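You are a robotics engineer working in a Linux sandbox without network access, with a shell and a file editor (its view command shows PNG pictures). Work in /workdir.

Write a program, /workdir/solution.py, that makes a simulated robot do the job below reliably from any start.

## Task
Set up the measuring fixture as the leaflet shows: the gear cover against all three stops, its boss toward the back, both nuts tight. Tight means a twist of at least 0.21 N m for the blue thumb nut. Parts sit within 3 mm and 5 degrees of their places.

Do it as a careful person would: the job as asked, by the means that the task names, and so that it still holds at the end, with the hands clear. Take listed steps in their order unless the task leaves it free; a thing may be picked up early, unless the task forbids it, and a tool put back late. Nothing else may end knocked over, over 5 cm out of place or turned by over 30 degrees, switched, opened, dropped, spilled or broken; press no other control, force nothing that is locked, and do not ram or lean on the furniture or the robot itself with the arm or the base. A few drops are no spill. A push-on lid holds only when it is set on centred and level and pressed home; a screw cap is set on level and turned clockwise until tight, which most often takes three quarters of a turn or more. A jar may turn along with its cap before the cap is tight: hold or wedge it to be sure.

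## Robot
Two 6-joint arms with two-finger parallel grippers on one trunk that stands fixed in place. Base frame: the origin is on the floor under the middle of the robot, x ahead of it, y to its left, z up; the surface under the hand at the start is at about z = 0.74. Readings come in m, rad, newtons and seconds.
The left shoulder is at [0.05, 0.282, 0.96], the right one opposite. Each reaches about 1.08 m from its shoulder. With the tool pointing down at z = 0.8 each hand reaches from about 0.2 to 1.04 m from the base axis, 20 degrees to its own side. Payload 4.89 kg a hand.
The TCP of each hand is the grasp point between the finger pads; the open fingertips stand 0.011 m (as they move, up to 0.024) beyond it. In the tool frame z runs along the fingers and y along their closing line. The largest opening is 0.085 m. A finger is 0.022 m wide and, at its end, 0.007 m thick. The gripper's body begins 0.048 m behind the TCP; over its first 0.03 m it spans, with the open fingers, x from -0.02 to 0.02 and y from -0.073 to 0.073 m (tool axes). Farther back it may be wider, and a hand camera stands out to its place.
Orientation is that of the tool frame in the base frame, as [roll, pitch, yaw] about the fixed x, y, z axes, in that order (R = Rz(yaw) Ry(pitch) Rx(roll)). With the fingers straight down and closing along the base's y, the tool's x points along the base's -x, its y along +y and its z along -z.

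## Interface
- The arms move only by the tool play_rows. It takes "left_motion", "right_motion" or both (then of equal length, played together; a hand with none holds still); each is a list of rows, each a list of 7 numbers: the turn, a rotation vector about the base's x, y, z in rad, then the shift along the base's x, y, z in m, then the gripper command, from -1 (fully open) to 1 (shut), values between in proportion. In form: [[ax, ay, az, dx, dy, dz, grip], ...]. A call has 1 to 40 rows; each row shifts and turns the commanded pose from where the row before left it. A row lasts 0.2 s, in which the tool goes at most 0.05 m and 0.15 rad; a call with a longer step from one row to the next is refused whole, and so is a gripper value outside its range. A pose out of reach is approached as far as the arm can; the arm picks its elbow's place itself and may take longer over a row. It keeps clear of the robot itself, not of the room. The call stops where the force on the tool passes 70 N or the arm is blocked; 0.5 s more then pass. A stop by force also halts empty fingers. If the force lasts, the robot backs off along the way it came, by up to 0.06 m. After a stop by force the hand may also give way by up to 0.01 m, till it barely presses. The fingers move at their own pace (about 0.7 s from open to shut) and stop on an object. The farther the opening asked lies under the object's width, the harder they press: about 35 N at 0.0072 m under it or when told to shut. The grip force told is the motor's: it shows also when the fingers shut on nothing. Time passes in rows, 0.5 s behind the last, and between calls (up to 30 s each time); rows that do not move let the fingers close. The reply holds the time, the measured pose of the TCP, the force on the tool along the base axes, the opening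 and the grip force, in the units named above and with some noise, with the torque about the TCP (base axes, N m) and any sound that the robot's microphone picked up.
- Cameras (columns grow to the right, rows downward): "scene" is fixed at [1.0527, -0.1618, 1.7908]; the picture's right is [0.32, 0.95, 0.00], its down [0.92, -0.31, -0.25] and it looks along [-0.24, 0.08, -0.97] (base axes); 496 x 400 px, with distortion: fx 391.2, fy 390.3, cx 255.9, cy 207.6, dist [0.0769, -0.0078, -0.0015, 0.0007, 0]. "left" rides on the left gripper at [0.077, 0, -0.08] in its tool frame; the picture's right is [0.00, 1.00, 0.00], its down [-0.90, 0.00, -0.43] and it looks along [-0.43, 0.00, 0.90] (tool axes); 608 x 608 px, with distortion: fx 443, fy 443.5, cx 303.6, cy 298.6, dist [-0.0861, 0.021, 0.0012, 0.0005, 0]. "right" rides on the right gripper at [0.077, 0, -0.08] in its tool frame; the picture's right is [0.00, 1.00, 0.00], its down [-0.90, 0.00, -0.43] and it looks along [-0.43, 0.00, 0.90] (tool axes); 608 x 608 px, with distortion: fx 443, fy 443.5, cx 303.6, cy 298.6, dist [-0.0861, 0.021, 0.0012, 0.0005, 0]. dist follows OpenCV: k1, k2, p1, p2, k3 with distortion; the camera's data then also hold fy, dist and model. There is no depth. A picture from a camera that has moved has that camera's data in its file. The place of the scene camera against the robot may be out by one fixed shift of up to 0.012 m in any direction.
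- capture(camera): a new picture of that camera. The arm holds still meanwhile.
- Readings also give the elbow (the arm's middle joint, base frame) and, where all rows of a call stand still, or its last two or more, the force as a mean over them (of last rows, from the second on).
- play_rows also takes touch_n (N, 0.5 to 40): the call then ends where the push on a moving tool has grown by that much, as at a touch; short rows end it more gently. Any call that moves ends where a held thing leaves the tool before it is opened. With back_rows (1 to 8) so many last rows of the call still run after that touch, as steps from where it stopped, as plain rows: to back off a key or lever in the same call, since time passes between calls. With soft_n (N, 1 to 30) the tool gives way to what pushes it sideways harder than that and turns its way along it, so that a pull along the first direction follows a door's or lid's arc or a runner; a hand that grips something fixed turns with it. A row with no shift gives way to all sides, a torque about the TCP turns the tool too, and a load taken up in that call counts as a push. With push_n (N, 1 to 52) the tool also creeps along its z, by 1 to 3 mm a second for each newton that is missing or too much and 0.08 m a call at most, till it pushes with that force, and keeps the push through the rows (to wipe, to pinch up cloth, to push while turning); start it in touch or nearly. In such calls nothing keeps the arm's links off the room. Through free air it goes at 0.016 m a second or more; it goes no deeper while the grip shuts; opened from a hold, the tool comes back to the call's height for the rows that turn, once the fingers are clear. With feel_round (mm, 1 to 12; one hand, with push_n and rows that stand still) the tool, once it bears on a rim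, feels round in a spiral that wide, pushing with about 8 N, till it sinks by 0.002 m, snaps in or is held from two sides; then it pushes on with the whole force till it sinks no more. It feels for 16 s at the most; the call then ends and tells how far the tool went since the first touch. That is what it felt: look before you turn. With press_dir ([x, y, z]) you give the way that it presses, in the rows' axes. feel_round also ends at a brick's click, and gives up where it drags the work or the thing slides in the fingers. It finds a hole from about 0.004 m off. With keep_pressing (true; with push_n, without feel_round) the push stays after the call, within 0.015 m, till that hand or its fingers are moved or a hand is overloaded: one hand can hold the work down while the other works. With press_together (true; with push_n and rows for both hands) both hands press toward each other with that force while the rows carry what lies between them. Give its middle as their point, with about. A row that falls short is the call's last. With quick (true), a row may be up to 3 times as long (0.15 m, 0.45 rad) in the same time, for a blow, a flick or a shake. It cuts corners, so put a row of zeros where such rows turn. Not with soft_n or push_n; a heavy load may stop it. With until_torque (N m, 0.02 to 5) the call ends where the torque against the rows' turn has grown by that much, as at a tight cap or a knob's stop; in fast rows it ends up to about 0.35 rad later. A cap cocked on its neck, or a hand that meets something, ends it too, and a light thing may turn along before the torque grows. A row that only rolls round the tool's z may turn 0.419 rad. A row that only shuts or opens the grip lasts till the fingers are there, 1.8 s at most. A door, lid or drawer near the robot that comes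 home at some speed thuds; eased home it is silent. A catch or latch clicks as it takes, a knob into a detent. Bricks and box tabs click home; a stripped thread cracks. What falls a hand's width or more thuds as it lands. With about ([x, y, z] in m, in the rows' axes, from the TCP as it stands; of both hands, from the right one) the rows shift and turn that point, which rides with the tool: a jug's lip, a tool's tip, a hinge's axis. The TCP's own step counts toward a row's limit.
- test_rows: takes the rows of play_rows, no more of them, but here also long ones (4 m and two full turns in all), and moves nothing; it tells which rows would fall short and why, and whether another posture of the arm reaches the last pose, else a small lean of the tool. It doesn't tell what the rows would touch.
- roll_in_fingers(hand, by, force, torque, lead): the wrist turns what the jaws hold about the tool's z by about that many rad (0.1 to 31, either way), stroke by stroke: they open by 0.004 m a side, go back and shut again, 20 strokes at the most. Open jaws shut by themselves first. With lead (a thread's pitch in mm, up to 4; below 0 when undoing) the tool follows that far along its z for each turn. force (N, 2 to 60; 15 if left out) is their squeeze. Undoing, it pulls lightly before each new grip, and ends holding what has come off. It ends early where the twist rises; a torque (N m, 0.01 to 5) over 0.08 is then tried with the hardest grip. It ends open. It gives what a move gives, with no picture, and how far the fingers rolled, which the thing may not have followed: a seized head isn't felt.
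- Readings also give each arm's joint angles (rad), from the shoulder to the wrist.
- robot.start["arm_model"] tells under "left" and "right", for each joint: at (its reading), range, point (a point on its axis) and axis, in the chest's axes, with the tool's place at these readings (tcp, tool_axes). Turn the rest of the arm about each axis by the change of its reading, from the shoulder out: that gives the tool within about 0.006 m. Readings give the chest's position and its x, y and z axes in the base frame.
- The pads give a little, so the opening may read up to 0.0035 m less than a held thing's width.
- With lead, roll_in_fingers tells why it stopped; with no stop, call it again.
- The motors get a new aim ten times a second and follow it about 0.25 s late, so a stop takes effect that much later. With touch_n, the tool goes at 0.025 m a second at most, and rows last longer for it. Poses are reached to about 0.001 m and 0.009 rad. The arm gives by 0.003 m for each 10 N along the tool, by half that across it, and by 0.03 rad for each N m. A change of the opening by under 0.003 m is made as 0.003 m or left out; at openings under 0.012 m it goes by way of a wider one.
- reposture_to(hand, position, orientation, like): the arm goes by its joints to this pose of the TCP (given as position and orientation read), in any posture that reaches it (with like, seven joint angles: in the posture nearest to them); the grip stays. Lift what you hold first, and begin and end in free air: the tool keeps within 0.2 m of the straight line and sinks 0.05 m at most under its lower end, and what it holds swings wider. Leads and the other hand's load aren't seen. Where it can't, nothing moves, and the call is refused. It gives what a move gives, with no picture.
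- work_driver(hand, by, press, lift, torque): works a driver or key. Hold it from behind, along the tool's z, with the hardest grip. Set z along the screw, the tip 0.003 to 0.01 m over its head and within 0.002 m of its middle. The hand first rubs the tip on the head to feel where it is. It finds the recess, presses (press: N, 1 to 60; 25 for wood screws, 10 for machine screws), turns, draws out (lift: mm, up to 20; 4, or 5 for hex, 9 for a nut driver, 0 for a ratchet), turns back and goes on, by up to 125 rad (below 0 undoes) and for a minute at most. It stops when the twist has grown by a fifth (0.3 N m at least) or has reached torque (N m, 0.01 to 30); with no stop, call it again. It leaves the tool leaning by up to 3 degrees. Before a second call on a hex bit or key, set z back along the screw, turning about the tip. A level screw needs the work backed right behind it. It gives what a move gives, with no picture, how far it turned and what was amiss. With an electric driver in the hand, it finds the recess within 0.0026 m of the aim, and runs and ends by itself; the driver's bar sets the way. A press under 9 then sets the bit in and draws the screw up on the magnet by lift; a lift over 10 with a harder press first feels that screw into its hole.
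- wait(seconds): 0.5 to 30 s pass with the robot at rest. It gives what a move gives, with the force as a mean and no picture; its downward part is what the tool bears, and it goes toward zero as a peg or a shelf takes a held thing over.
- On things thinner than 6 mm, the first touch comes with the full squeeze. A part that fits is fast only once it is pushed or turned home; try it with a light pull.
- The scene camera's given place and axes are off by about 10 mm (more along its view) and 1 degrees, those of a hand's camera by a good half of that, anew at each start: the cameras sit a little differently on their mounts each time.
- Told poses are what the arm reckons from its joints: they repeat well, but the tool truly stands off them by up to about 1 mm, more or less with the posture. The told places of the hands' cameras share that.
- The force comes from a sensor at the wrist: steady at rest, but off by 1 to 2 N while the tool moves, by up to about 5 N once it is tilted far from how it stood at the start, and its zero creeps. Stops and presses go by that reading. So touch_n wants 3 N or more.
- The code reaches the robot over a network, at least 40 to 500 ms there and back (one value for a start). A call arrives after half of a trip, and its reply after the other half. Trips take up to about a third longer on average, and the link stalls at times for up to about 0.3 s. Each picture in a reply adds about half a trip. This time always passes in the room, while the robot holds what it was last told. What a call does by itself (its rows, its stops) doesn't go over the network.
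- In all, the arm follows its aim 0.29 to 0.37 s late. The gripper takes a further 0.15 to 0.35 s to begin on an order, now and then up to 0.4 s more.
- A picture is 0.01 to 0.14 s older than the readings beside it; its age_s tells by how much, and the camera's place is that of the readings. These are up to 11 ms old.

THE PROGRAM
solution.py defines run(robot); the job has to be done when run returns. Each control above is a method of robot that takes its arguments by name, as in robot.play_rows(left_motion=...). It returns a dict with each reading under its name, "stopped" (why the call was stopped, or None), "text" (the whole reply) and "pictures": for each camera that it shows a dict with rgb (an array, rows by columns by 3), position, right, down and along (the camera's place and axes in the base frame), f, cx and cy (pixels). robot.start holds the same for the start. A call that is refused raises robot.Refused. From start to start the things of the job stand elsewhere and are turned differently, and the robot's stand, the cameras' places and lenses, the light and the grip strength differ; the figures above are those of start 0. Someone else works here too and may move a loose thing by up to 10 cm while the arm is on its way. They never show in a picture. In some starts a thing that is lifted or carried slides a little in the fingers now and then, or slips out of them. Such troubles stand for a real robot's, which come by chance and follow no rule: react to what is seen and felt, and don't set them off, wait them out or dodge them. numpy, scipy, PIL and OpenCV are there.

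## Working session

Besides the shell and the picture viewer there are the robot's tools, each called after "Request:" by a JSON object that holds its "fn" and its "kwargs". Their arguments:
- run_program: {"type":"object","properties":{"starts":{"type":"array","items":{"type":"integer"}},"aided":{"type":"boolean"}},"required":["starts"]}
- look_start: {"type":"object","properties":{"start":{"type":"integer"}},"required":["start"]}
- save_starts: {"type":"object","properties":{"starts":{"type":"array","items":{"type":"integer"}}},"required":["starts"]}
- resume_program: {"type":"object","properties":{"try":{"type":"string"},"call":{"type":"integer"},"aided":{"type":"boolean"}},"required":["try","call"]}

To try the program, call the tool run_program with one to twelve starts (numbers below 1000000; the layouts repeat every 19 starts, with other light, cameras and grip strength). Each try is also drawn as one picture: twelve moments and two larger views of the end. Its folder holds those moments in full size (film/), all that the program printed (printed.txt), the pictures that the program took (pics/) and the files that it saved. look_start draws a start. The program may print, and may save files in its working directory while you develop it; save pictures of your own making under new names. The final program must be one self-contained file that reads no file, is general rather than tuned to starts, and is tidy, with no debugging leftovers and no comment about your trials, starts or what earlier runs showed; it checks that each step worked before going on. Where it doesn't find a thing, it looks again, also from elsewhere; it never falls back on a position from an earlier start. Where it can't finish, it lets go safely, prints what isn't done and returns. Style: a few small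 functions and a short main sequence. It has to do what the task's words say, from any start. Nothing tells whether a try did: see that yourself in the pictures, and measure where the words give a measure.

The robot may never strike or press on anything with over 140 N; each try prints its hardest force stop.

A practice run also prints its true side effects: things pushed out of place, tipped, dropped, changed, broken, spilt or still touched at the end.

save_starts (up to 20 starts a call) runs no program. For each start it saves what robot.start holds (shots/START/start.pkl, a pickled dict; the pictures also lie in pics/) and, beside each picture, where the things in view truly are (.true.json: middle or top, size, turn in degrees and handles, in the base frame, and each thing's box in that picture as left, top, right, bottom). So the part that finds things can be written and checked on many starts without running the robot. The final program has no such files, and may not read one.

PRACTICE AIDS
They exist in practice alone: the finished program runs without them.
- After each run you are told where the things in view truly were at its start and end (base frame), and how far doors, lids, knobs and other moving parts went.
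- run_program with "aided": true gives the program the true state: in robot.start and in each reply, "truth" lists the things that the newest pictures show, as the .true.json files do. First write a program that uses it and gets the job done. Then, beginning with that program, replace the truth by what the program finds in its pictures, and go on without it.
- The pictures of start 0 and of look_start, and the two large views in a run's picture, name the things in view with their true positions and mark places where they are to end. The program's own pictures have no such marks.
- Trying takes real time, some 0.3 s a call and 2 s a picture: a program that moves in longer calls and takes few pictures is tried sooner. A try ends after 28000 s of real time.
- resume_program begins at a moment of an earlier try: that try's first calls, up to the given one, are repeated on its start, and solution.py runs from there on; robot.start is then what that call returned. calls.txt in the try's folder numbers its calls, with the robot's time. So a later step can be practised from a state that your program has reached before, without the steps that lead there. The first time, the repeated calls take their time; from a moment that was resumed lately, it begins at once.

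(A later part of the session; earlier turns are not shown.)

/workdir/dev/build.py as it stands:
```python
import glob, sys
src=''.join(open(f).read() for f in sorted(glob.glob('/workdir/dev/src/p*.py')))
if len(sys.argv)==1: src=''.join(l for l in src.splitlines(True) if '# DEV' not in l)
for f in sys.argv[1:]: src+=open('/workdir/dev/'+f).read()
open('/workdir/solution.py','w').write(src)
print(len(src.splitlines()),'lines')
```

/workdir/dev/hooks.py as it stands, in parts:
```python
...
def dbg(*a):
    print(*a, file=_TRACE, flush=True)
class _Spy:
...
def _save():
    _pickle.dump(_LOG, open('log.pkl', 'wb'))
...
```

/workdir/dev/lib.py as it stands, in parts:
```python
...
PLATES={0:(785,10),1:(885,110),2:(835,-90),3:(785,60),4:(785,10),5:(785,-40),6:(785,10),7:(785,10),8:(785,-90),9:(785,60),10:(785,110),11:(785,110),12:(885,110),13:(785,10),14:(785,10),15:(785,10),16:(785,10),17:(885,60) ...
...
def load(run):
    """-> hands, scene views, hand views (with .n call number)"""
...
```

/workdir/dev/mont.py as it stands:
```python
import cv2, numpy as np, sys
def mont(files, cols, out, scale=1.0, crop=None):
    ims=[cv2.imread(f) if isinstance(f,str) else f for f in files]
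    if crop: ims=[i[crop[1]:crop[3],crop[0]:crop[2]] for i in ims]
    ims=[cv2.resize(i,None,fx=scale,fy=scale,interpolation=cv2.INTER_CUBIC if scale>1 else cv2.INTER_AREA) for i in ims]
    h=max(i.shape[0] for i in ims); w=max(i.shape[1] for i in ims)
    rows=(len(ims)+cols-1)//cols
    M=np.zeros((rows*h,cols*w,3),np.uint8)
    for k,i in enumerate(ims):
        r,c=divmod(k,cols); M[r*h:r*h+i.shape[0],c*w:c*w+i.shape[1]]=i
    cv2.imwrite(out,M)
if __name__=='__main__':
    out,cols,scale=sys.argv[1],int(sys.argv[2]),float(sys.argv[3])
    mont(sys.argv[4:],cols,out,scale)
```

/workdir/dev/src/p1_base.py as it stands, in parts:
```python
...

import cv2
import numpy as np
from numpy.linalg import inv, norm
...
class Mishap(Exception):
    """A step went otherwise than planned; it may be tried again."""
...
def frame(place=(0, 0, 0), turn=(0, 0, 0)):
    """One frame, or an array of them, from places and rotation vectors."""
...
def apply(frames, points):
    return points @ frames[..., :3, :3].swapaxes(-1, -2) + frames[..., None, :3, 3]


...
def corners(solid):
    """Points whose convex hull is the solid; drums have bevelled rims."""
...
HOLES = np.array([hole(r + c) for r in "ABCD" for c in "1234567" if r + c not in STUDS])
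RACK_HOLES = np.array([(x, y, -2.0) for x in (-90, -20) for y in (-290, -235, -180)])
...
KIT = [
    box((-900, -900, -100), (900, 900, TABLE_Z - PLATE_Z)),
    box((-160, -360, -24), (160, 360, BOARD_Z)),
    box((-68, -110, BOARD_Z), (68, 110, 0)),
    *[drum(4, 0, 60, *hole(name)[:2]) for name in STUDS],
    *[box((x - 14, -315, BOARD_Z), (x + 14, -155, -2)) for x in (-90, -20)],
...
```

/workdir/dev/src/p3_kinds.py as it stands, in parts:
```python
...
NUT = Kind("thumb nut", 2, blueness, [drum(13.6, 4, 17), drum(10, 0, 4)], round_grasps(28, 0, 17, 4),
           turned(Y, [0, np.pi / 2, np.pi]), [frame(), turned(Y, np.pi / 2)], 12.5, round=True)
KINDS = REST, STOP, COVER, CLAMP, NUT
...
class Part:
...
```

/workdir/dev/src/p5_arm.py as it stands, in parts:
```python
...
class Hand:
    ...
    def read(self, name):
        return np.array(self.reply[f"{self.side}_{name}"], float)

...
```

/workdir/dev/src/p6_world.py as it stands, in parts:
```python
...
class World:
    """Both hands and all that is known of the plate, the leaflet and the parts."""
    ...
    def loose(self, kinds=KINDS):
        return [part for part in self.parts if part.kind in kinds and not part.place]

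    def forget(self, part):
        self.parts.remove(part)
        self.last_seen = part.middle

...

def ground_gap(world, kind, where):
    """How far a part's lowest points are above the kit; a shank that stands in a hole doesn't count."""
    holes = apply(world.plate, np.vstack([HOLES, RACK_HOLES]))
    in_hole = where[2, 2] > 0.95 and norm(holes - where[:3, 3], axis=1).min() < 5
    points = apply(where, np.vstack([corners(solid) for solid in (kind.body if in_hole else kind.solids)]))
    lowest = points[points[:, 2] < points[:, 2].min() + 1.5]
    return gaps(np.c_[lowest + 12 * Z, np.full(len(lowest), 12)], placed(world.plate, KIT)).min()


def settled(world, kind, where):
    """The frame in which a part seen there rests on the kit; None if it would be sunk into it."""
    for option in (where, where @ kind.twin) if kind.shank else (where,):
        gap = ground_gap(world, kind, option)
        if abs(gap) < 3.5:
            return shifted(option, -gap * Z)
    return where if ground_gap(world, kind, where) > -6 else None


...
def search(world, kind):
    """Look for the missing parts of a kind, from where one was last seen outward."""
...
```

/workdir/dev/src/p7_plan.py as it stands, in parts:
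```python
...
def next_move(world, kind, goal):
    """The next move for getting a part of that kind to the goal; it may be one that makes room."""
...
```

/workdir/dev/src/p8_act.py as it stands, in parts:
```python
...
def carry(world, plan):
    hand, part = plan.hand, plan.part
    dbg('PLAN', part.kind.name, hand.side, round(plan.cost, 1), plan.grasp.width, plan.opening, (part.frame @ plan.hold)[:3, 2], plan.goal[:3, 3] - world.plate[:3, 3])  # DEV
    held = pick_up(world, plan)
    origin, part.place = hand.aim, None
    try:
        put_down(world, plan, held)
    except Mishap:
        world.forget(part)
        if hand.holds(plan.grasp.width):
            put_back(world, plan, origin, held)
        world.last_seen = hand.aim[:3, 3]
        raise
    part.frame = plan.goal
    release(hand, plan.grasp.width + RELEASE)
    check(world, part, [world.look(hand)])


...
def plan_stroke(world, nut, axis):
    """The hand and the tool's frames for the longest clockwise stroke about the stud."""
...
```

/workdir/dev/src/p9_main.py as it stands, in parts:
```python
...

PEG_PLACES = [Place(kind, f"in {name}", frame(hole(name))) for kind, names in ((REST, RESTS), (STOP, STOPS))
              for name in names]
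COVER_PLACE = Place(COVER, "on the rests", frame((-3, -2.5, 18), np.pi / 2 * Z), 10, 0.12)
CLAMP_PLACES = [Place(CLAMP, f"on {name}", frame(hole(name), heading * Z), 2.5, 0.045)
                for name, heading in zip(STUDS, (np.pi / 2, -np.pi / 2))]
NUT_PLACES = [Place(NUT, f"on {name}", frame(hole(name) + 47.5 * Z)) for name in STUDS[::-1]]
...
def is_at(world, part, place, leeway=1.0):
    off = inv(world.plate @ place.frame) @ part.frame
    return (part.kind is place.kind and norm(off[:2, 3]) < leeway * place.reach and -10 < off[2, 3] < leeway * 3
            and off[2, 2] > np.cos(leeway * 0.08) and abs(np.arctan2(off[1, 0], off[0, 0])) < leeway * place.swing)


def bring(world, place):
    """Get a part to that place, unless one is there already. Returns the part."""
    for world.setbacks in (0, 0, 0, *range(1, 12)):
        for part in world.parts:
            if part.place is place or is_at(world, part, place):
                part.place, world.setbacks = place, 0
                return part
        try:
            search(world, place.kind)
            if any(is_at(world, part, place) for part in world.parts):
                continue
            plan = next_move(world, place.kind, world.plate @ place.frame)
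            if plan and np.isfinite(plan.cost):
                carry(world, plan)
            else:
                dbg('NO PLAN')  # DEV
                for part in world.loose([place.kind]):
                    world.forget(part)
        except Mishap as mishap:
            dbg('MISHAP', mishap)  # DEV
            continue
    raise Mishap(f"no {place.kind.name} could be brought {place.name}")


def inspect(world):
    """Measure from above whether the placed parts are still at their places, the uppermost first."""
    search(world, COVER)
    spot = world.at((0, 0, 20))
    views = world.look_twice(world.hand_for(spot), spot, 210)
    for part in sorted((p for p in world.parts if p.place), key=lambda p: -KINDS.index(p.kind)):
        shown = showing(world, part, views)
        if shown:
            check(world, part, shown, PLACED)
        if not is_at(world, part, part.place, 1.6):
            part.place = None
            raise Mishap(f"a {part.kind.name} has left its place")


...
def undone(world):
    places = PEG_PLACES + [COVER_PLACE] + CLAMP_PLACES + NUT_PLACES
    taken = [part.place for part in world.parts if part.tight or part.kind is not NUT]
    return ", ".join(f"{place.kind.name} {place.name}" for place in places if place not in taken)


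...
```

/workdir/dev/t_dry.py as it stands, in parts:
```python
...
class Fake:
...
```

```bash
cd /workdir/dev/src; python3 - <<'E'
def sub(f,a,b):
    s=open(f).read(); assert s.count(a)==1,(f,a,s.count(a)); open(f,'w').write(s.replace(a,b))
def between(f,a,b,new):
    s=open(f).read(); i=s.index(a); j=s.index(b,i); open(f,'w').write(s[:i]+new+s[j:])
between('p6_world.py','def ground_gap','def settled','''def ground_gap(world, kind, where):
    """How far a part is above the kit; a shank that stands in a hole doesn't count."""
    where = inv(world.plate) @ where
    in_hole = where[2, 2] > 0.95 and norm(np.vstack([HOLES, RACK_HOLES]) - where[:3, 3], axis=1).min() < 5
    points = apply(where, np.vstack([corners(solid) for solid in (kind.body if in_hole else kind.solids)]))
    beyond = np.array([np.abs(points - solid.frame[:3, 3]) - solid.half for solid in KIT if not solid.round])
    tops = np.array([[solid.frame[2, 3] + solid.half[2]] for solid in KIT if not solid.round])
    return (points[:, 2] - tops)[(beyond[..., :2] < -2.5).all(-1)].min(initial=np.inf)


''')
between('p9_main.py','def bring','def inspect','''def advance(world, place):
    """Make one move toward filling a place. Where none is found, the parts have to be looked at anew."""
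    plan = next_move(world, place.kind, world.plate @ place.frame)
    if not plan or not np.isfinite(plan.cost):
        for part in world.loose([place.kind]):
            world.forget(part)
        raise Mishap(f"no {place.kind.name} can be taken up")
    carry(world, plan)


def bring(world, place):
    """Get a part to that place, unless one is there already. Returns the part."""
    for _ in range(14):
        search(world, place.kind)
        for part in world.parts:
            if part.place is place or is_at(world, part, place):
                world.setbacks *= part.place is place
                part.place = place
                return part
        if not world.loose([place.kind]):
            break
        try:
            advance(world, place)
        except Mishap as mishap:  # DEV
            dbg('MISHAP', mishap)  # DEV
            world.setbacks += 1  # DEV
        except Mishap:
            world.setbacks += 1
    raise Mishap(f"no {place.kind.name} could be brought to {place.name}")


''')
sub('p9_main.py','f"in {name}"','name'); sub('p9_main.py','"on the rests"','"the rests"')
s=open('p9_main.py').read().replace('f"on {name}"','name').replace('{place.kind.name} {place.name}"','{place.kind.name} at {place.name}"'); open('p9_main.py','w').write(s)
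sub('p9_main.py',"""        except Mishap as mishap:
            dbg('RESTART', mishap)  # DEV
            if not left:""","""        except Mishap:
            dbg('RESTART', sys.exc_info()[1])  # DEV
            world.setbacks += 1
            if not left:""")
sub('p9_main.py',"""        except Mishap as mishap:  # DEV
            dbg('MISHAP', mishap)  # DEV
            world.setbacks += 1  # DEV
        except Mishap:
""","""        except Mishap:
            dbg('MISHAP', sys.exc_info()[1])  # DEV
""")
sub('p1_base.py','import cv2\n','import sys  # DEV\nimport cv2\n')
E
cd ..; cat > t_plan.py <<'E'
from t_dry import *
W=pickle.load(open('worlds.pkl','rb'))
PLACES=PEG_PLACES+[COVER_PLACE]+CLAMP_PLACES+NUT_PLACES
def mk(i):
    w=World(Fake(i)); w.plate,w.leaflet,P=W[i]; w.doubt=0; w.parts=[Part(KINDS[k],F) for k,F in P]; return w
tilt=lambda F: round(np.degrees(np.arccos(np.clip(-F[2,2],-1,1))))
def fill(w,place):
    out=''
    for _ in range(5):
        p=next_move(w,place.kind,w.plate@place.frame)
        if not p or not np.isfinite(p.cost): return out+f' [NO {place.kind.name}]'
        out+=' .' if p.cost<6 else f" {p.part.kind.name[:4]}:{p.hand.side[0]}{p.cost:.0f}({tilt(p.part.frame@p.hold)}>{tilt(p.goal@p.grasp.frame)})"
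        p.part.frame=p.goal
        if is_at(w,p.part,place): p.part.place=place; return out
    return out+' [LOOP]'
if __name__=='__main__':
  for i in map(int,sys.argv[1:]) if len(sys.argv)>1 else sorted(W):
    w=mk(i); t=time.time(); out=''.join(fill(w,p) for p in PLACES)
    for n in w.parts:
        if n.kind is NUT and n.place:
            h,s=plan_stroke(w,n,w.plate@frame(n.place.frame[:3,3]*(1,1,0))); out+=f' | {h.side[0]}{len(s)}/{tilt(s[0])}'
    print(i,f'{time.time()-t:.0f}s',out,flush=True)
E
(python3 t_plan.py 0 1 2 3 4 5 6 > a.txt &  python3 t_plan.py 7 8 11 12 15 16 17 > b.txt; wait); cat a.txt b.txt
```

```text
0 2s  . . . . . . . . . . . | l54/0 | r54/0
1 17s  . . . . stop:r6(37>25) stop:r26(30>30) stop:l9(45>45) . stra:r21(38>38) . stra:r20(38>38) . . . | l24/16 | l54/0
2 7s  . . . . stop:r8(45>45) stop:r8(45>45) . stra:r6(2>30) stra:r19(19>22) . . . | r54/0 | r54/0
3 13s  . . rest:r12(55>35) . . . . . stra:r45(20>20) stra:r25(45>45) . . . | l53/0 | l54/0
4 7s  . . . . . . . . stra:r18(4>12) . . . | r54/0 | l54/0
5 13s  . . rest:r29(41>30) rest:r9(55>35) . stop:r9(45>45) stop:r27(15>15) stop:l9(45>45) . . stra:r18(4>12) . . . | r54/0 | r53/0
6 8s  . . . . . . . . stra:r18(4>12) . . . | l54/0 | r54/0
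7 15s  . . . . stop:r26(25>25) stop:l9(45>45) stop:r27(30>30) stop:r9(45>45) . . stra:r19(14>22) . . . | l54/0 | r54/0
8 2s  . . . . . . . . . . . | r54/0 | l54/0
11 2s  . . . . . . . . stra:r10(66>30) . . | r54/0 | l54/0
12 25s  . . . . . . . stra:r24(47>70) stra:r60(40>40) stra:r39(45>45) stra:r18(20>8) . . . | l24/16 | l54/0
15 13s  . . . . . . . . stra:r44(20>20) stra:r24(45>45) . . . | l54/0 | r54/0
16 5s  . . . . . stop:r26(25>25) stop:r9(45>45) . . . . . | l54/0 | r54/0
17 18s  . . . . stop:r8(45>45) stop:r27(25>25) stop:l9(35>55) . stra:r14(26>60) stra:r30(31>22) . . . | l22/24 | l53/0
```

```bash
cd /workdir; cat > dev/exp_full.py <<'E'
_run = run
def run(robot):
    try: _run(_Spy(robot))
    except Exception: print(_tb.format_exc()[-300:]); dbg(_tb.format_exc())
    _save()
E
python3 dev/build.py hooks.py exp_full.py; python3 -m py_compile solution.py; cat dev/src/p9_main.py | sed -n 20,62p
```

```text
1538 lines
NUT_PLACES = [Place(NUT, name, frame(hole(name) + 47.5 * Z)) for name in STUDS[::-1]]
PUSHES = ((72, 13, 3), -Y, STOPS[:1]), ((4, -56, 3), -X, STOPS[1:])     # from where by the cover, which way, to which stops


def is_at(world, part, place, leeway=1.0):
    off = inv(world.plate @ place.frame) @ part.frame
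    return (part.kind is place.kind and norm(off[:2, 3]) < leeway * place.reach and -10 < off[2, 3] < leeway * 3
            and off[2, 2] > np.cos(leeway * 0.08) and abs(np.arctan2(off[1, 0], off[0, 0])) < leeway * place.swing)


def advance(world, place):
    """Make one move toward filling a place. Where none is found, the parts have to be looked at anew."""
    plan = next_move(world, place.kind, world.plate @ place.frame)
    if not plan or not np.isfinite(plan.cost):
        for part in world.loose([place.kind]):
            world.forget(part)
        raise Mishap(f"no {place.kind.name} can be taken up")
    carry(world, plan)


def bring(world, place):
    """Get a part to that place, unless one is there already. Returns the part."""
    for _ in range(14):
        search(world, place.kind)
        for part in world.parts:
            if part.place is place or is_at(world, part, place):
                world.setbacks *= part.place is place
                part.place = place
                return part
        if not world.loose([place.kind]):
            break
        try:
            advance(world, place)
        except Mishap:
            dbg('MISHAP', sys.exc_info()[1])  # DEV
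            world.setbacks += 1
    raise Mishap(f"no {place.kind.name} could be brought to {place.name}")


def inspect(world):
    """Measure from above whether the placed parts are still at their places, the uppermost first."""
    search(world, COVER)
    spot = world.at((0, 0, 20))
```

Request:
{"fn": "run_program", "kwargs": {"starts": [3,5,17,18,12,2,1,4,6,11,15,16], "aided": true}}

```text
start 3: the program ran to its end; ended at 814 s after 383 calls; force stops 0; side effects: none; picture: runs/013_start3/film.png
truly, at the start (base frame, m): short rest peg middle [0.666, -0.277, 0.756], turned 140.0 degrees; short rest peg middle [0.74, 0.202, 0.763], turned -29.0 degrees; short rest peg middle [0.661, -0.181, 0.763], turned 102.0 degrees; tall stop peg middle [0.749, -0.298, 0.769], turned -26.0 degrees; tall stop peg middle [0.68, -0.314, 0.761], turned 166.0 degrees; tall stop peg middle [0.69, 0.064, 0.769], turned 69.0 degrees; gear cover middle [0.686, 0.376, 0.762], turned -135.0 degrees; strap clamp middle [0.845, -0.1, 0.768], turned 15.0 degrees; strap clamp middle [0.974, -0.153, 0.751], turned -92.0 degrees; blue thumb nut middle [0.855, 0.25, 0.756], turned 90.0 degrees; blue thumb nut middle [0.855, 0.33, 0.756], turned 90.0 degrees; fixture leaflet middle [0.515, 0.13, 0.873], turned 90.0 degrees; grid plate middle [0.785, 0.06, 0.786], turned 90.0 degrees; fixture kit board middle [0.785, 0.06, 0.759], turned 90.0 degrees
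truly, at the end (base frame, m): tall stop peg middle [0.77, 0.0, 0.773], turned -27.0 degrees; tall stop peg middle [0.739, 0.09, 0.773], turned 171.0 degrees; tall stop peg middle [0.739, 0.03, 0.773], turned 71.0 degrees; gear cover middle [0.779, 0.055, 0.796], turned 90.0 degrees; strap clamp middle [0.8, -0.002, 0.784], turned 90.0 degrees; strap clamp middle [0.8, 0.122, 0.784], turned -90.0 degrees; blue thumb nut middle [0.8, 0.0, 0.812], turned 42.0 degrees; blue thumb nut middle [0.8, 0.12, 0.812], turned 48.0 degrees

start 5: the program ran to its end; ended at 734 s after 334 calls; force stops 0; side effects: none; picture: runs/013_start5/film.png
truly, at the start (base frame, m): short rest peg middle [0.712, -0.365, 0.763], turned -149.0 degrees; short rest peg middle [0.593, -0.218, 0.748], turned -90.0 degrees; short rest peg middle [0.805, -0.33, 0.763], turned 115.0 degrees; tall stop peg middle [0.766, -0.43, 0.748], turned -1.0 degrees; tall stop peg middle [0.639, -0.338, 0.769], turned -25.0 degrees; tall stop peg middle [0.739, -0.187, 0.756], turned -71.0 degrees; gear cover middle [0.744, 0.262, 0.762], turned -180.0 degrees; strap clamp middle [0.891, -0.373, 0.756], turned 54.0 degrees; strap clamp middle [0.927, -0.196, 0.753], turned 11.0 degrees; blue thumb nut middle [0.855, 0.15, 0.756], turned 90.0 degrees; blue thumb nut middle [0.855, 0.23, 0.756], turned 90.0 degrees; fixture leaflet middle [0.515, 0.03, 0.873], turned 90.0 degrees; grid plate middle [0.785, -0.04, 0.786], turned 90.0 degrees
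truly, at the end (base frame, m): short rest peg middle [0.8, -0.01, 0.767], turned -171.0 degrees; short rest peg middle [0.8, -0.07, 0.767], turned 30.0 degrees; tall stop peg middle [0.739, -0.07, 0.773], turned -153.0 degrees; tall stop peg middle [0.77, -0.1, 0.773], turned -27.0 degrees; tall stop peg middle [0.74, -0.01, 0.773], turned -63.0 degrees; gear cover middle [0.779, -0.044, 0.796], turned 90.0 degrees; strap clamp middle [0.8, -0.101, 0.784], turned 90.0 degrees; strap clamp middle [0.801, 0.022, 0.784], turned -90.0 degrees; blue thumb nut middle [0.8, 0.02, 0.812], turned 54.0 degrees; blue thumb nut middle [0.8, -0.1, 0.812], turned 50.0 degrees

start 17: the program ran to its end; ended at 811 s after 355 calls; force stops 0; side effects: none; picture: runs/013_start17/film.png
truly, at the start (base frame, m): short rest peg middle [0.74, -0.202, 0.763], turned 126.0 degrees; short rest peg middle [0.788, 0.017, 0.763], turned 136.0 degrees; short rest peg middle [0.918, -0.223, 0.763], turned 170.0 degrees; tall stop peg middle [0.689, -0.289, 0.748], turned 89.0 degrees; tall stop peg middle [0.906, -0.287, 0.769], turned -153.0 degrees; tall stop peg middle [0.754, -0.077, 0.756], turned -126.0 degrees; gear cover middle [0.786, 0.3, 0.762], turned 45.0 degrees; strap clamp middle [1.041, -0.305, 0.753], turned -65.0 degrees; strap clamp middle [1.029, -0.121, 0.756], turned -63.0 degrees; blue thumb nut middle [0.955, 0.25, 0.756], turned 90.0 degrees; blue thumb nut middle [0.877, 0.376, 0.756], turned -95.0 degrees; fixture leaflet middle [0.615, 0.13, 0.873], turned 90.0 degrees
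truly, at the end (base frame, m): tall stop peg middle [0.839, 0.03, 0.773], turned 172.0 degrees; tall stop peg middle [0.87, 0.0, 0.773], turned -151.0 degrees; tall stop peg middle [0.839, 0.09, 0.773], turned 27.0 degrees; gear cover middle [0.879, 0.056, 0.796], turned 90.0 degrees; strap clamp middle [0.9, -0.002, 0.784], turned 90.0 degrees; strap clamp middle [0.9, 0.121, 0.784], turned -90.0 degrees; blue thumb nut middle [0.9, 0.0, 0.812], turned 40.0 degrees; blue thumb nut middle [0.9, 0.12, 0.812], turned -136.0 degrees

start 18: the program ran to its end; ended at 659 s after 311 calls; force stops 0; side effects: none; picture: runs/013_start18/film.png
truly, at the start (base frame, m): short rest peg middle [0.819, -0.311, 0.763], turned -17.0 degrees; short rest peg middle [0.665, -0.204, 0.763], turned -40.0 degrees; short rest peg middle [0.824, -0.237, 0.763], turned -11.0 degrees; tall stop peg middle [0.646, -0.263, 0.769], turned 134.0 degrees; tall stop peg middle [0.728, -0.361, 0.761], turned 69.0 degrees; tall stop peg middle [0.674, -0.08, 0.769], turned 153.0 degrees; gear cover middle [0.745, 0.309, 0.762], turned 72.0 degrees; strap clamp middle [0.936, -0.235, 0.756], turned 96.0 degrees; strap clamp middle [0.893, -0.391, 0.748], turned -62.0 degrees; blue thumb nut middle [0.855, 0.2, 0.756], turned 90.0 degrees; blue thumb nut middle [0.855, 0.28, 0.756], turned 90.0 degrees; fixture leaflet middle [0.513, 0.097, 0.873], turned 90.0 degrees; grid plate middle [0.785, 0.01, 0.786], turned 90.0 degrees; fixture kit board middle [0.785, 0.01, 0.759], turned 90.0 degrees
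truly, at the end (base frame, m): tall stop peg middle [0.739, 0.04, 0.773], turned 9.0 degrees; tall stop peg middle [0.77, -0.051, 0.773], turned 81.0 degrees; tall stop peg middle [0.739, -0.02, 0.773], turned 152.0 degrees; gear cover middle [0.779, 0.005, 0.796], turned 90.0 degrees; strap clamp middle [0.799, 0.071, 0.784], turned -88.0 degrees; strap clamp middle [0.8, -0.051, 0.784], turned 90.0 degrees; blue thumb nut middle [0.8, -0.05, 0.812], turned 60.0 degrees; blue thumb nut middle [0.8, 0.07, 0.812], turned 59.0 degrees

start 12: the program ran to its end; ended at 786 s after 361 calls; force stops 0; side effects: none; picture: runs/013_start12/film.png
truly, at the start (base frame, m): short rest peg middle [0.76, -0.246, 0.763], turned 117.0 degrees; short rest peg middle [0.754, 0.123, 0.763], turned -167.0 degrees; short rest peg middle [0.721, -0.141, 0.755], turned 88.0 degrees; tall stop peg middle [0.84, -0.231, 0.769], turned 52.0 degrees; tall stop peg middle [0.73, -0.201, 0.769], turned 96.0 degrees; tall stop peg middle [0.741, 0.075, 0.769], turned -112.0 degrees; gear cover middle [0.778, 0.423, 0.762], turned -124.0 degrees; strap clamp middle [1.002, -0.283, 0.751], turned 14.0 degrees; strap clamp middle [1.07, -0.057, 0.753], turned -28.0 degrees; blue thumb nut middle [0.955, 0.3, 0.756], turned 90.0 degrees; blue thumb nut middle [0.955, 0.38, 0.756], turned 90.0 degrees; fixture leaflet middle [0.605, 0.204, 0.873], turned 90.0 degrees
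truly, at the end (base frame, m): tall stop peg middle [0.839, 0.14, 0.773], turned 81.0 degrees; tall stop peg middle [0.839, 0.08, 0.773], turned 99.0 degrees; tall stop peg middle [0.87, 0.05, 0.773], turned -71.0 degrees; gear cover middle [0.879, 0.106, 0.796], turned 90.0 degrees; strap clamp middle [0.9, 0.172, 0.784], turned -90.0 degrees; strap clamp middle [0.9, 0.049, 0.784], turned 89.0 degrees; blue thumb nut middle [0.9, 0.05, 0.812], turned 49.0 degrees; blue thumb nut middle [0.9, 0.17, 0.812], turned 53.0 degrees; fixture leaflet middle [0.605, 0.204, 0.873], turned 90.0 degrees

start 2: the program ran to its end; ended at 818 s after 356 calls; force stops 0; side effects: none; picture: runs/013_start2/film.png
truly, at the start (base frame, m): short rest peg middle [0.833, -0.463, 0.755], turned -166.0 degrees; short rest peg middle [0.709, -0.063, 0.763], turned -16.0 degrees; short rest peg middle [0.874, -0.422, 0.763], turned 66.0 degrees; tall stop peg middle [0.643, -0.411, 0.748], turned -92.0 degrees; tall stop peg middle [0.701, -0.36, 0.756], turned 90.0 degrees; tall stop peg middle [0.73, -0.23, 0.769], turned -157.0 degrees; gear cover middle [0.81, 0.171, 0.762], turned -98.0 degrees; strap clamp middle [0.874, -0.364, 0.756], turned 162.0 degrees; strap clamp middle [0.991, -0.269, 0.753], turned -40.0 degrees; blue thumb nut middle [0.905, 0.1, 0.756], turned 90.0 degrees; blue thumb nut middle [0.905, 0.18, 0.756], turned 90.0 degrees; fixture leaflet middle [0.562, 0.027, 0.873], turned 90.0 degrees; grid plate middle [0.835, -0.09, 0.786], turned 90.0 degrees
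truly, at the end (base frame, m): tall stop peg middle [0.79, -0.059, 0.773], turned -63.0 degrees; tall stop peg middle [0.79, -0.119, 0.773], turned -153.0 degrees; tall stop peg middle [0.82, -0.15, 0.773], turned -170.0 degrees; gear cover middle [0.829, -0.093, 0.796], turned 90.0 degrees; strap clamp middle [0.85, -0.151, 0.784], turned 90.0 degrees; strap clamp middle [0.85, -0.028, 0.784], turned -90.0 degrees; blue thumb nut middle [0.85, -0.149, 0.812], turned 41.0 degrees; blue thumb nut middle [0.85, -0.03, 0.812], turned 59.0 degrees

start 1: the program ran to its end; ended at 801 s after 430 calls; force stops 0; side effects: none; picture: runs/013_start1/film.png
truly, at the start (base frame, m): short rest peg middle [0.779, -0.259, 0.755], turned -37.0 degrees; short rest peg middle [0.838, -0.034, 0.763], turned -34.0 degrees; short rest peg middle [0.71, -0.17, 0.755], turned 130.0 degrees; tall stop peg middle [0.83, -0.199, 0.76], turned -138.0 degrees; tall stop peg middle [0.714, -0.12, 0.761], turned -167.0 degrees; tall stop peg middle [0.91, -0.087, 0.756], turned 91.0 degrees; gear cover middle [0.809, 0.408, 0.762], turned 29.0 degrees; strap clamp middle [1.023, -0.174, 0.756], turned -143.0 degrees; strap clamp middle [1.008, -0.081, 0.756], turned -151.0 degrees; blue thumb nut middle [0.955, 0.3, 0.756], turned 90.0 degrees; blue thumb nut middle [0.955, 0.38, 0.756], turned 90.0 degrees; fixture leaflet middle [0.615, 0.18, 0.873], turned 90.0 degrees
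truly, at the end (base frame, m): tall stop peg middle [0.839, 0.08, 0.773], turned 117.0 degrees; tall stop peg middle [0.87, 0.05, 0.773], turned -80.0 degrees; tall stop peg middle [0.839, 0.14, 0.773], turned 135.0 degrees; gear cover middle [0.879, 0.107, 0.796], turned 90.0 degrees; strap clamp middle [0.899, 0.049, 0.784], turned 88.0 degrees; strap clamp middle [0.9, 0.172, 0.784], turned -89.0 degrees; blue thumb nut middle [0.899, 0.05, 0.812], turned 52.0 degrees; blue thumb nut middle [0.9, 0.17, 0.812], turned 44.0 degrees

start 4: the program ran to its end; ended at 661 s after 319 calls; force stops 0; side effects: none; picture: runs/013_start4/film.png
truly, at the start (base frame, m): short rest peg middle [0.631, -0.297, 0.763], turned 10.0 degrees; short rest peg middle [0.682, 0.055, 0.763], turned 164.0 degrees; short rest peg middle [0.705, -0.322, 0.763], turned -105.0 degrees; tall stop peg middle [0.611, -0.331, 0.761], turned -135.0 degrees; tall stop peg middle [0.734, -0.248, 0.769], turned 56.0 degrees; tall stop peg middle [0.658, 0.005, 0.769], turned 11.0 degrees; gear cover middle [0.744, 0.284, 0.762], turned -47.0 degrees; strap clamp middle [0.853, -0.196, 0.768], turned -41.0 degrees; strap clamp middle [0.954, -0.316, 0.753], turned -7.0 degrees; blue thumb nut middle [0.855, 0.2, 0.756], turned 90.0 degrees; blue thumb nut middle [0.855, 0.28, 0.756], turned 90.0 degrees; fixture leaflet middle [0.515, 0.08, 0.873], turned 90.0 degrees; grid plate middle [0.785, 0.01, 0.786], turned 90.0 degrees; fixture kit board middle [0.785, 0.01, 0.759], turned 90.0 degrees
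truly, at the end (base frame, m): tall stop peg middle [0.74, 0.04, 0.773], turned -139.0 degrees; tall stop peg middle [0.77, -0.05, 0.773], turned 62.0 degrees; tall stop peg middle [0.739, -0.019, 0.773], turned 9.0 degrees; gear cover middle [0.779, 0.006, 0.796], turned 90.0 degrees; strap clamp middle [0.8, -0.051, 0.784], turned 89.0 degrees; strap clamp middle [0.801, 0.073, 0.784], turned -90.0 degrees; blue thumb nut middle [0.8, -0.049, 0.812], turned 51.0 degrees; blue thumb nut middle [0.8, 0.071, 0.812], turned 34.0 degrees

start 6: the program ran to its end; ended at 716 s after 297 calls; force stops 0; side effects: none; picture: runs/013_start6/film.png
truly, at the start (base frame, m): short rest peg middle [0.629, -0.268, 0.763], turned -159.0 degrees; short rest peg middle [0.668, -0.071, 0.763], turned 51.0 degrees; short rest peg middle [0.825, -0.299, 0.763], turned 87.0 degrees; tall stop peg middle [0.659, -0.307, 0.769], turned 126.0 degrees; tall stop peg middle [0.612, -0.317, 0.761], turned 111.0 degrees; tall stop peg middle [0.777, -0.125, 0.769], turned -45.0 degrees; gear cover middle [0.758, 0.246, 0.762], turned -101.0 degrees; strap clamp middle [0.902, -0.143, 0.768], turned -159.0 degrees; strap clamp middle [0.95, -0.332, 0.753], turned 8.0 degrees; blue thumb nut middle [0.855, 0.2, 0.756], turned 90.0 degrees; blue thumb nut middle [0.78, 0.363, 0.756], turned -38.0 degrees; fixture leaflet middle [0.515, 0.08, 0.873], turned 90.0 degrees; grid plate middle [0.785, 0.01, 0.786], turned 90.0 degrees; fixture kit board middle [0.785, 0.01, 0.759], turned 90.0 degrees
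truly, at the end (base frame, m): tall stop peg middle [0.739, 0.04, 0.773], turned 117.0 degrees; tall stop peg middle [0.77, -0.051, 0.773], turned 117.0 degrees; tall stop peg middle [0.739, -0.02, 0.773], turned -45.0 degrees; gear cover middle [0.779, 0.005, 0.796], turned 90.0 degrees; strap clamp middle [0.8, -0.051, 0.784], turned 90.0 degrees; strap clamp middle [0.8, 0.072, 0.784], turned -90.0 degrees; blue thumb nut middle [0.8, -0.05, 0.812], turned 57.0 degrees; blue thumb nut middle [0.8, 0.07, 0.812], turned -72.0 degrees

start 11: the program ran to its end; ended at 545 s after 277 calls; force stops 0; side effects: none; picture: runs/013_start11/film.png
truly, at the start (base frame, m): short rest peg middle [0.825, -0.203, 0.763], turned 153.0 degrees; short rest peg middle [0.616, -0.073, 0.755], turned 72.0 degrees; short rest peg middle [0.816, -0.159, 0.763], turned 35.0 degrees; tall stop peg middle [0.823, -0.036, 0.769], turned -111.0 degrees; tall stop peg middle [0.683, -0.221, 0.769], turned -49.0 degrees; tall stop peg middle [0.636, 0.007, 0.769], turned 100.0 degrees; gear cover middle [0.711, 0.387, 0.762], turned 144.0 degrees; strap clamp middle [0.925, -0.241, 0.753], turned -126.0 degrees; strap clamp middle [0.912, -0.044, 0.756], turned 139.0 degrees; blue thumb nut middle [0.855, 0.3, 0.756], turned 90.0 degrees; blue thumb nut middle [0.855, 0.38, 0.756], turned 90.0 degrees; fixture leaflet middle [0.515, 0.18, 0.873], turned 90.0 degrees; grid plate middle [0.785, 0.11, 0.786], turned 90.0 degrees; fixture kit board middle [0.785, 0.11, 0.759], turned 90.0 degrees
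truly, at the end (base frame, m): tall stop peg middle [0.739, 0.14, 0.773], turned -117.0 degrees; tall stop peg middle [0.739, 0.08, 0.773], turned -45.0 degrees; tall stop peg middle [0.77, 0.05, 0.773], turned 135.0 degrees; gear cover middle [0.779, 0.106, 0.796], turned 90.0 degrees; strap clamp middle [0.8, 0.171, 0.784], turned -89.0 degrees; strap clamp middle [0.8, 0.049, 0.784], turned 90.0 degrees; blue thumb nut middle [0.8, 0.05, 0.812], turned 65.0 degrees; blue thumb nut middle [0.8, 0.17, 0.812], turned 47.0 degrees

start 15: the program ran to its end; ended at 630 s after 283 calls; force stops 0; side effects: none; picture: runs/013_start15/film.png
truly, at the start (base frame, m): short rest peg middle [0.731, -0.288, 0.763], turned -143.0 degrees; short rest peg middle [0.664, -0.005, 0.763], turned -11.0 degrees; short rest peg middle [0.765, -0.225, 0.765], turned 90.0 degrees; tall stop peg middle [0.824, -0.295, 0.769], turned -89.0 degrees; tall stop peg middle [0.799, -0.225, 0.769], turned 108.0 degrees; tall stop peg middle [0.732, -0.161, 0.769], turned -147.0 degrees; gear cover middle [0.7, 0.3, 0.762], turned -76.0 degrees; strap clamp middle [0.96, -0.146, 0.751], turned 111.0 degrees; strap clamp middle [0.905, -0.273, 0.756], turned -92.0 degrees; blue thumb nut middle [0.855, 0.2, 0.756], turned 90.0 degrees; blue thumb nut middle [0.781, 0.283, 0.756], turned -50.0 degrees; fixture leaflet middle [0.515, 0.08, 0.873], turned 90.0 degrees
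truly, at the end (base frame, m): tall stop peg middle [0.74, 0.04, 0.773], turned -99.0 degrees; tall stop peg middle [0.77, -0.05, 0.773], turned 99.0 degrees; tall stop peg middle [0.739, -0.02, 0.773], turned -153.0 degrees; gear cover middle [0.779, 0.005, 0.796], turned 90.0 degrees; strap clamp middle [0.801, 0.072, 0.784], turned -90.0 degrees; strap clamp middle [0.801, -0.051, 0.784], turned 90.0 degrees; blue thumb nut middle [0.8, -0.05, 0.812], turned 54.0 degrees; blue thumb nut middle [0.8, 0.07, 0.812], turned -85.0 degrees

start 16: the program ran to its end; ended at 578 s after 306 calls; force stops 0; side effects: none; picture: runs/013_start16/film.png
truly, at the start (base frame, m): short rest peg middle [0.814, -0.192, 0.763], turned 92.0 degrees; short rest peg middle [0.67, 0.129, 0.763], turned -72.0 degrees; short rest peg middle [0.805, -0.303, 0.763], turned 11.0 degrees; tall stop peg middle [0.796, -0.356, 0.761], turned 107.0 degrees; tall stop peg middle [0.729, -0.276, 0.769], turned 9.0 degrees; tall stop peg middle [0.651, -0.158, 0.756], turned 89.0 degrees; gear cover middle [0.719, 0.28, 0.762], turned 157.0 degrees; strap clamp middle [0.91, -0.257, 0.766], turned 173.0 degrees; strap clamp middle [0.931, -0.178, 0.756], turned 116.0 degrees; blue thumb nut middle [0.855, 0.2, 0.756], turned 90.0 degrees; blue thumb nut middle [0.779, 0.36, 0.756], turned 163.0 degrees; fixture leaflet middle [0.515, 0.08, 0.873], turned 90.0 degrees; grid plate middle [0.785, 0.01, 0.786], turned 90.0 degrees; fixture kit board middle [0.785, 0.01, 0.759], turned 90.0 degrees
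truly, at the end (base frame, m): tall stop peg middle [0.77, -0.05, 0.773], turned 117.0 degrees; tall stop peg middle [0.739, -0.019, 0.773], turned 9.0 degrees; tall stop peg middle [0.739, 0.04, 0.773], turned -27.0 degrees; gear cover middle [0.779, 0.006, 0.796], turned 90.0 degrees; strap clamp middle [0.801, -0.051, 0.784], turned 90.0 degrees; strap clamp middle [0.8, 0.072, 0.784], turned -90.0 degrees; blue thumb nut middle [0.8, -0.05, 0.812], turned 66.0 degrees; blue thumb nut middle [0.8, 0.07, 0.812], turned 129.0 degrees
```

```bash
cd /workdir/dev; cat > t_sum.py <<'E'
import sys,glob,re,pickle,numpy as np
from lib import PLATES
for d in sorted(glob.glob(f'/workdir/runs/{sys.argv[1]}_start*'),key=lambda d:int(d.split('start')[1])):
    k=int(d.split('start')[1]); L=open(d+'/trace.txt').read().splitlines()
    g=[l[5:] for l in L if l.startswith('gaps')]; 
    tw=[]
    for l in L:
        if l.startswith('twists'):
            v=[float(x) for x in re.findall(r'-?\d+\.\d*',l)]; tw.append(f'{max(v[2:]):.2f}/{len(v)-2}/g{v[1]:.0f}')
    ev=[re.sub(r'stopped in row.*held thing.*','slip',l)[:60] for l in L if l.startswith(('MISHAP','RESTART','Traceback','NO PLAN'))]
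    odd=[re.search(r"^(#\d+).*\{('.*)",l).groups() for l in L if l.startswith('#') and re.search(r"\{'(?!touch_n|push_n|until_t|quick|the \w+ tool went)",l)]
    last=[]
    try:
        for n,name,kw,rep in pickle.load(open(d+'/log.pkl','rb')):
            if name=='capture' and rep.get('truth'): last=rep['truth']
    except Exception as e: ev.append('nolog')
    print(k,'gaps',g[-1] if g else '', 'push',sum(l.startswith('pushed') for l in L),'felt',sum(l.startswith('felt') for l in L),'tw',tw,'tilt',[t['tilt'] for t in last if t['name'].startswith('tall')] or '')
    for e in ev+odd: print('     ',e)
E
python3 t_sum.py 013; cat ../runs/013_start*/printed.txt | head
```

```text
1 gaps [ 0.39  0.11 -0.51] push 4 felt 3 tw ['0.37/7/g43', '0.07/33/g42', '0.40/3/g43'] tilt [0, 0, 2]
      MISHAP slip
      RESTART the nut does not get tight
2 gaps [-0.03 -1.03 -0.97] push 2 felt 4 tw ['0.32/16/g27', '0.36/21/g27'] tilt [2, 2, 0]
      MISHAP a stop peg is not where it was
      MISHAP the fingers did not get hold of a stop peg
      MISHAP a stop peg is not where it was
3 gaps [-0.71 -0.92 -0.81] push 2 felt 2 tw ['0.36/10/g37', '0.39/10/g37'] tilt [1, 1, 2]
      MISHAP the fingers did not get hold of a strap clamp
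      MISHAP the fingers did not get hold of a strap clamp
      MISHAP the fingers did not get hold of a strap clamp
      MISHAP the strap clamp can't be put down as it is held
      MISHAP the strap clamp can't be put down as it is held
4 gaps [-0.88 -1.09 -0.65] push 2 felt 1 tw ['0.39/8/g38', '0.37/8/g39'] tilt [1, 1, 2]
      MISHAP slip
      MISHAP the strap clamp can't be put down as it is held
      MISHAP the strap clamp can't be put down as it is held
5 gaps [-0.84 -1.03 -0.92] push 2 felt 3 tw ['0.35/13/g29', '0.32/15/g28'] tilt [2, 1, 2]
      MISHAP a stop peg is not where it was
      MISHAP slip
6 gaps [-0.82 -1.17 -0.92] push 2 felt 2 tw ['0.34/15/g33', '0.33/13/g32'] tilt [2, 1, 2]
11 gaps [-0.22 -1.24 -1.04] push 2 felt 1 tw ['0.40/7/g35', '0.36/6/g35'] tilt [2, 3, 0]
      MISHAP slip
12 gaps [ 0.15 -0.32 -0.45] push 2 felt 2 tw ['0.30/21/g26', '0.33/13/g26'] tilt [1, 1, 0]
      MISHAP a rest peg is not where it was
15 gaps [-0.95 -1.12 -0.99] push 2 felt 2 tw ['0.37/4/g39', '0.40/7/g39'] tilt [2, 2, 2]
16 gaps [-0.49 -1.34 -1.11] push 2 felt 1 tw ['0.35/17/g28', '0.34/10/g28'] tilt [0, 3, 2]
      MISHAP slip
17 gaps [ 0.02 -0.92 -0.86] push 2 felt 2 tw ['0.36/6/g42', '0.41/8/g41'] tilt [2, 0, 2]
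      MISHAP slip
      MISHAP slip
      MISHAP slip
18 gaps [-1.05 -1.15 -0.89] push 2 felt 1 tw ['0.42/8/g41', '0.40/6/g41'] tilt [1, 2, 2]
      MISHAP slip
      MISHAP slip
      MISHAP a stop peg is not where it was
      MISHAP slip
```

```bash
cd /workdir; for k in 1 12 2 17 11; do echo == $k; grep -E "^(gaps|pushed)|check gear" runs/013_start$k/trace.txt | cut -c1-110; done; grep -E "^(seated|stroke)" runs/013_start*/trace.txt | cut -d: -f2 | paste -s | cut -c1-1800
```

```text
== 1
check gear cover 0.96 1 [-0.07 -0.11 -0.3 ] [-0.22  0.26 -0.  ]
check gear cover 0.91 1 [ 0.93 -0.55 -0.28] [-0.13 -0.05 -0.02]
gaps [0.97 2.92 2.94]
pushed 16.6 [-0.7  1.4  0.5]
pushed 15.9 [ 0.4 -0.1  0. ]
check gear cover 0.85 2 [-0.54  0.39 -0.31] [0.33 0.93 0.19]
gaps [-0.38 -1.08 -1.26]
check gear cover 0.96 2 [-0.05  0.14  0.17] [-0.11  0.19 -0.13]
gaps [-0.21 -1.17 -1.21]
check gear cover 0.91 2 [ 0.75  0.66 -0.49] [-0.07  0.44  0.22]
gaps [ 0.42 -0.27 -0.54]
pushed 18.4 [-0.3  1.9  0.4]
check gear cover 0.92 2 [0.1  1.04 0.02] [-0.04 -0.07  0.22]
gaps [ 0.31 -0.07 -0.58]
check gear cover 0.89 2 [-0.23  0.01  0.22] [-0.09 -0.29 -0.04]
gaps [ 0.33 -0.35 -0.81]
check gear cover 0.92 2 [ 0.01  0.16 -0.18] [ 0.25 -0.05  0.03]
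gaps [ 0.46 -0.32 -0.82]
pushed 13.5 [-0.3  1.3  0.1]
check gear cover 0.93 2 [ 0.34  1.11 -0.2 ] [-0.04  0.31  0.11]
gaps [ 0.39  0.11 -0.51]
== 12
check gear cover 0.89 1 [-0.39  0.54 -0.29] [-0.24  0.07  0.06]
check gear cover 0.89 1 [-0.14  0.05 -0.29] [ 0.22  0.1  -0.3 ]
gaps [1.59 1.73 2.04]
pushed 17.5 [-1.1  1.3  0.5]
pushed 12.7 [-0.5  0.   0.7]
check gear cover 0.89 2 [-0.48  0.07 -0.21] [0.05 0.71 0.37]
gaps [-0.71 -1.26 -1.33]
check gear cover 0.94 2 [0.08 0.27 0.12] [-0.    0.04 -0.18]
gaps [-0.41 -1.26 -1.14]
check gear cover 0.92 2 [ 0.79  0.6  -0.4 ] [0.04 0.36 0.23]
gaps [ 0.15 -0.32 -0.45]
== 2
check gear cover 0.89 1 [-0.91  0.26 -0.28] [-0.11 -0.03 -0.01]
check gear cover 0.91 1 [-0.24  0.18 -0.28] [0.26 0.09 0.1 ]
gaps [1.63 1.81 1.71]
pushed 17.6 [1.2 1.2 0. ]
pushed 11.1 [4.6 0.5 0.9]
check gear cover 0.89 2 [-0.61  0.16 -0.15] [0.12 0.85 0.1 ]
gaps [-0.56 -1.18 -1.39]
check gear cover 0.91 2 [ 0.26  0.03 -0.15] [0.16 0.23 0.05]
gaps [-0.56 -0.87 -1.14]
check gear cover 0.94 2 [ 0.01  0.45 -0.16] [-0.27 -0.33 -0.32]
gaps [-0.03 -1.03 -0.97]
== 17
check gear cover 0.95 1 [-0.18  0.22 -0.32] [-0.19  0.11 -0.04]
check gear cover 0.93 1 [ 0.23 -1.66 -0.24] [ 0.14 -0.09  0.04]
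check gear cover 0.94 1 [-0.28  0.32 -0.28] [ 0.2   0.07 -0.31]
gaps [1.86 1.58 1.91]
pushed 18.7 [0.6 1.7 1.4]
pushed 12.5 [ 2.4 -1.   2.3]
check gear cover 0.84 2 [-0.6   0.14 -0.29] [0.07 0.38 0.41]
gaps [-0.65 -1.4  -1.5 ]
check gear cover 0.9 2 [0.16 0.16 0.11] [-0.07  0.19 -0.06]
gaps [-0.47 -1.25 -1.29]
check gear cover 0.9 2 [ 0.36  0.49 -0.11] [ 0.12  0.17 -0.09]
gaps [ 0.02 -0.92 -0.86]
== 11
check gear cover 0.92 1 [-0.55 -0.2  -0.27] [ 0.06 -0.02  0.08]
check gear cover 0.93 1 [-0.74 -0.59 -0.42] [-0.56 -0.03 -0.14]
check gear cover 0.91 1 [ 0.54  0.34 -0.29] [-0.16  0.38  0.06]
gaps [1.85 2.62 2.55]
pushed 16.9 [-0.1  1.4 -0.1]
pushed 17.0 [ 1.3  0.  -0.1]
check gear cover 0.9 2 [-0.9   0.11 -0.28] [ 0.28 -0.11 -0.2 ]
gaps [-0.58 -1.7  -1.56]
check gear cover 0.88 2 [ 0.28  0.06 -0.04] [ 0.08  0.06 -0.01]
gaps [-0.54 -1.42 -1.27]
check gear cover 0.96 2 [ 0.19  0.29 -0.16] [-0.11  0.1  -0.05]
gaps [-0.22 -1.24 -1.04]
stroke left 5.94 [-0.  0. -1.]	seated after 6 27 54	stroke left 2.64 [ 0.17  0.21 -0.96]	seated after 7 23 24	stroke left 2.64 [ 0.17  0.21 -0.96]	seated after 4 9 24	stroke left 5.94 [-0.  0. -1.]	seated after 6 25 54	stroke left 5.83 [-0.  0. -1.]	seated after 6 32 53	stroke left 5.94 [-0.  0. -1.]	seated after 6 28 54	stroke left 2.64 [ 0.17  0.21 -0.96]	seated after 14 23 24	stroke left 5.94 [-0.  0. -1.]	seated after 6 28 54	stroke left 5.83 [-0.  0. -1.]	seated after 6 32 53	stroke left 5.94 [-0.  0. -1.]	seated after 6 26 54	stroke left 5.83 [-0.  0. -1.]	seated after 6 32 53	stroke left 5.83 [-0.  0. -1.]	seated after 6 33 53	stroke left 2.42 [ 0.32  0.25 -0.91]	seated after 16 11 22	stroke left 5.94 [-0.  0. -1.]	seated after 6 26 54	stroke left 5.83 [-0.  0. -1.]	seated after 6 31 53	stroke right 5.94 [-0. -0. -1.]	seated after 6 27 54	stroke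 right 5.94 [-0.  0. -1.]	seated after 6 28 54	stroke left 5.83 [-0.  0. -1.]	seated after 6 31 53	stroke left 5.94 [-0.  0. -1.]	seated after 6 27 54	stroke left 5.94 [-0.  0. -1.]	seated after 6 26 54	stroke left 5.83 [-0.  0. -1.]	seated after 6 33 53	stroke left 5.83 [-0.  0. -1.]	seated after 6 32 53	stroke right 5.83 [-0.  0. -1.]	seated after 6 33 53	stroke left 5.94 [-0.  0. -1.]	seated after 6 27 54	stroke left 5.83 [-0.  0. -1.]	seated after 6 32 53
```

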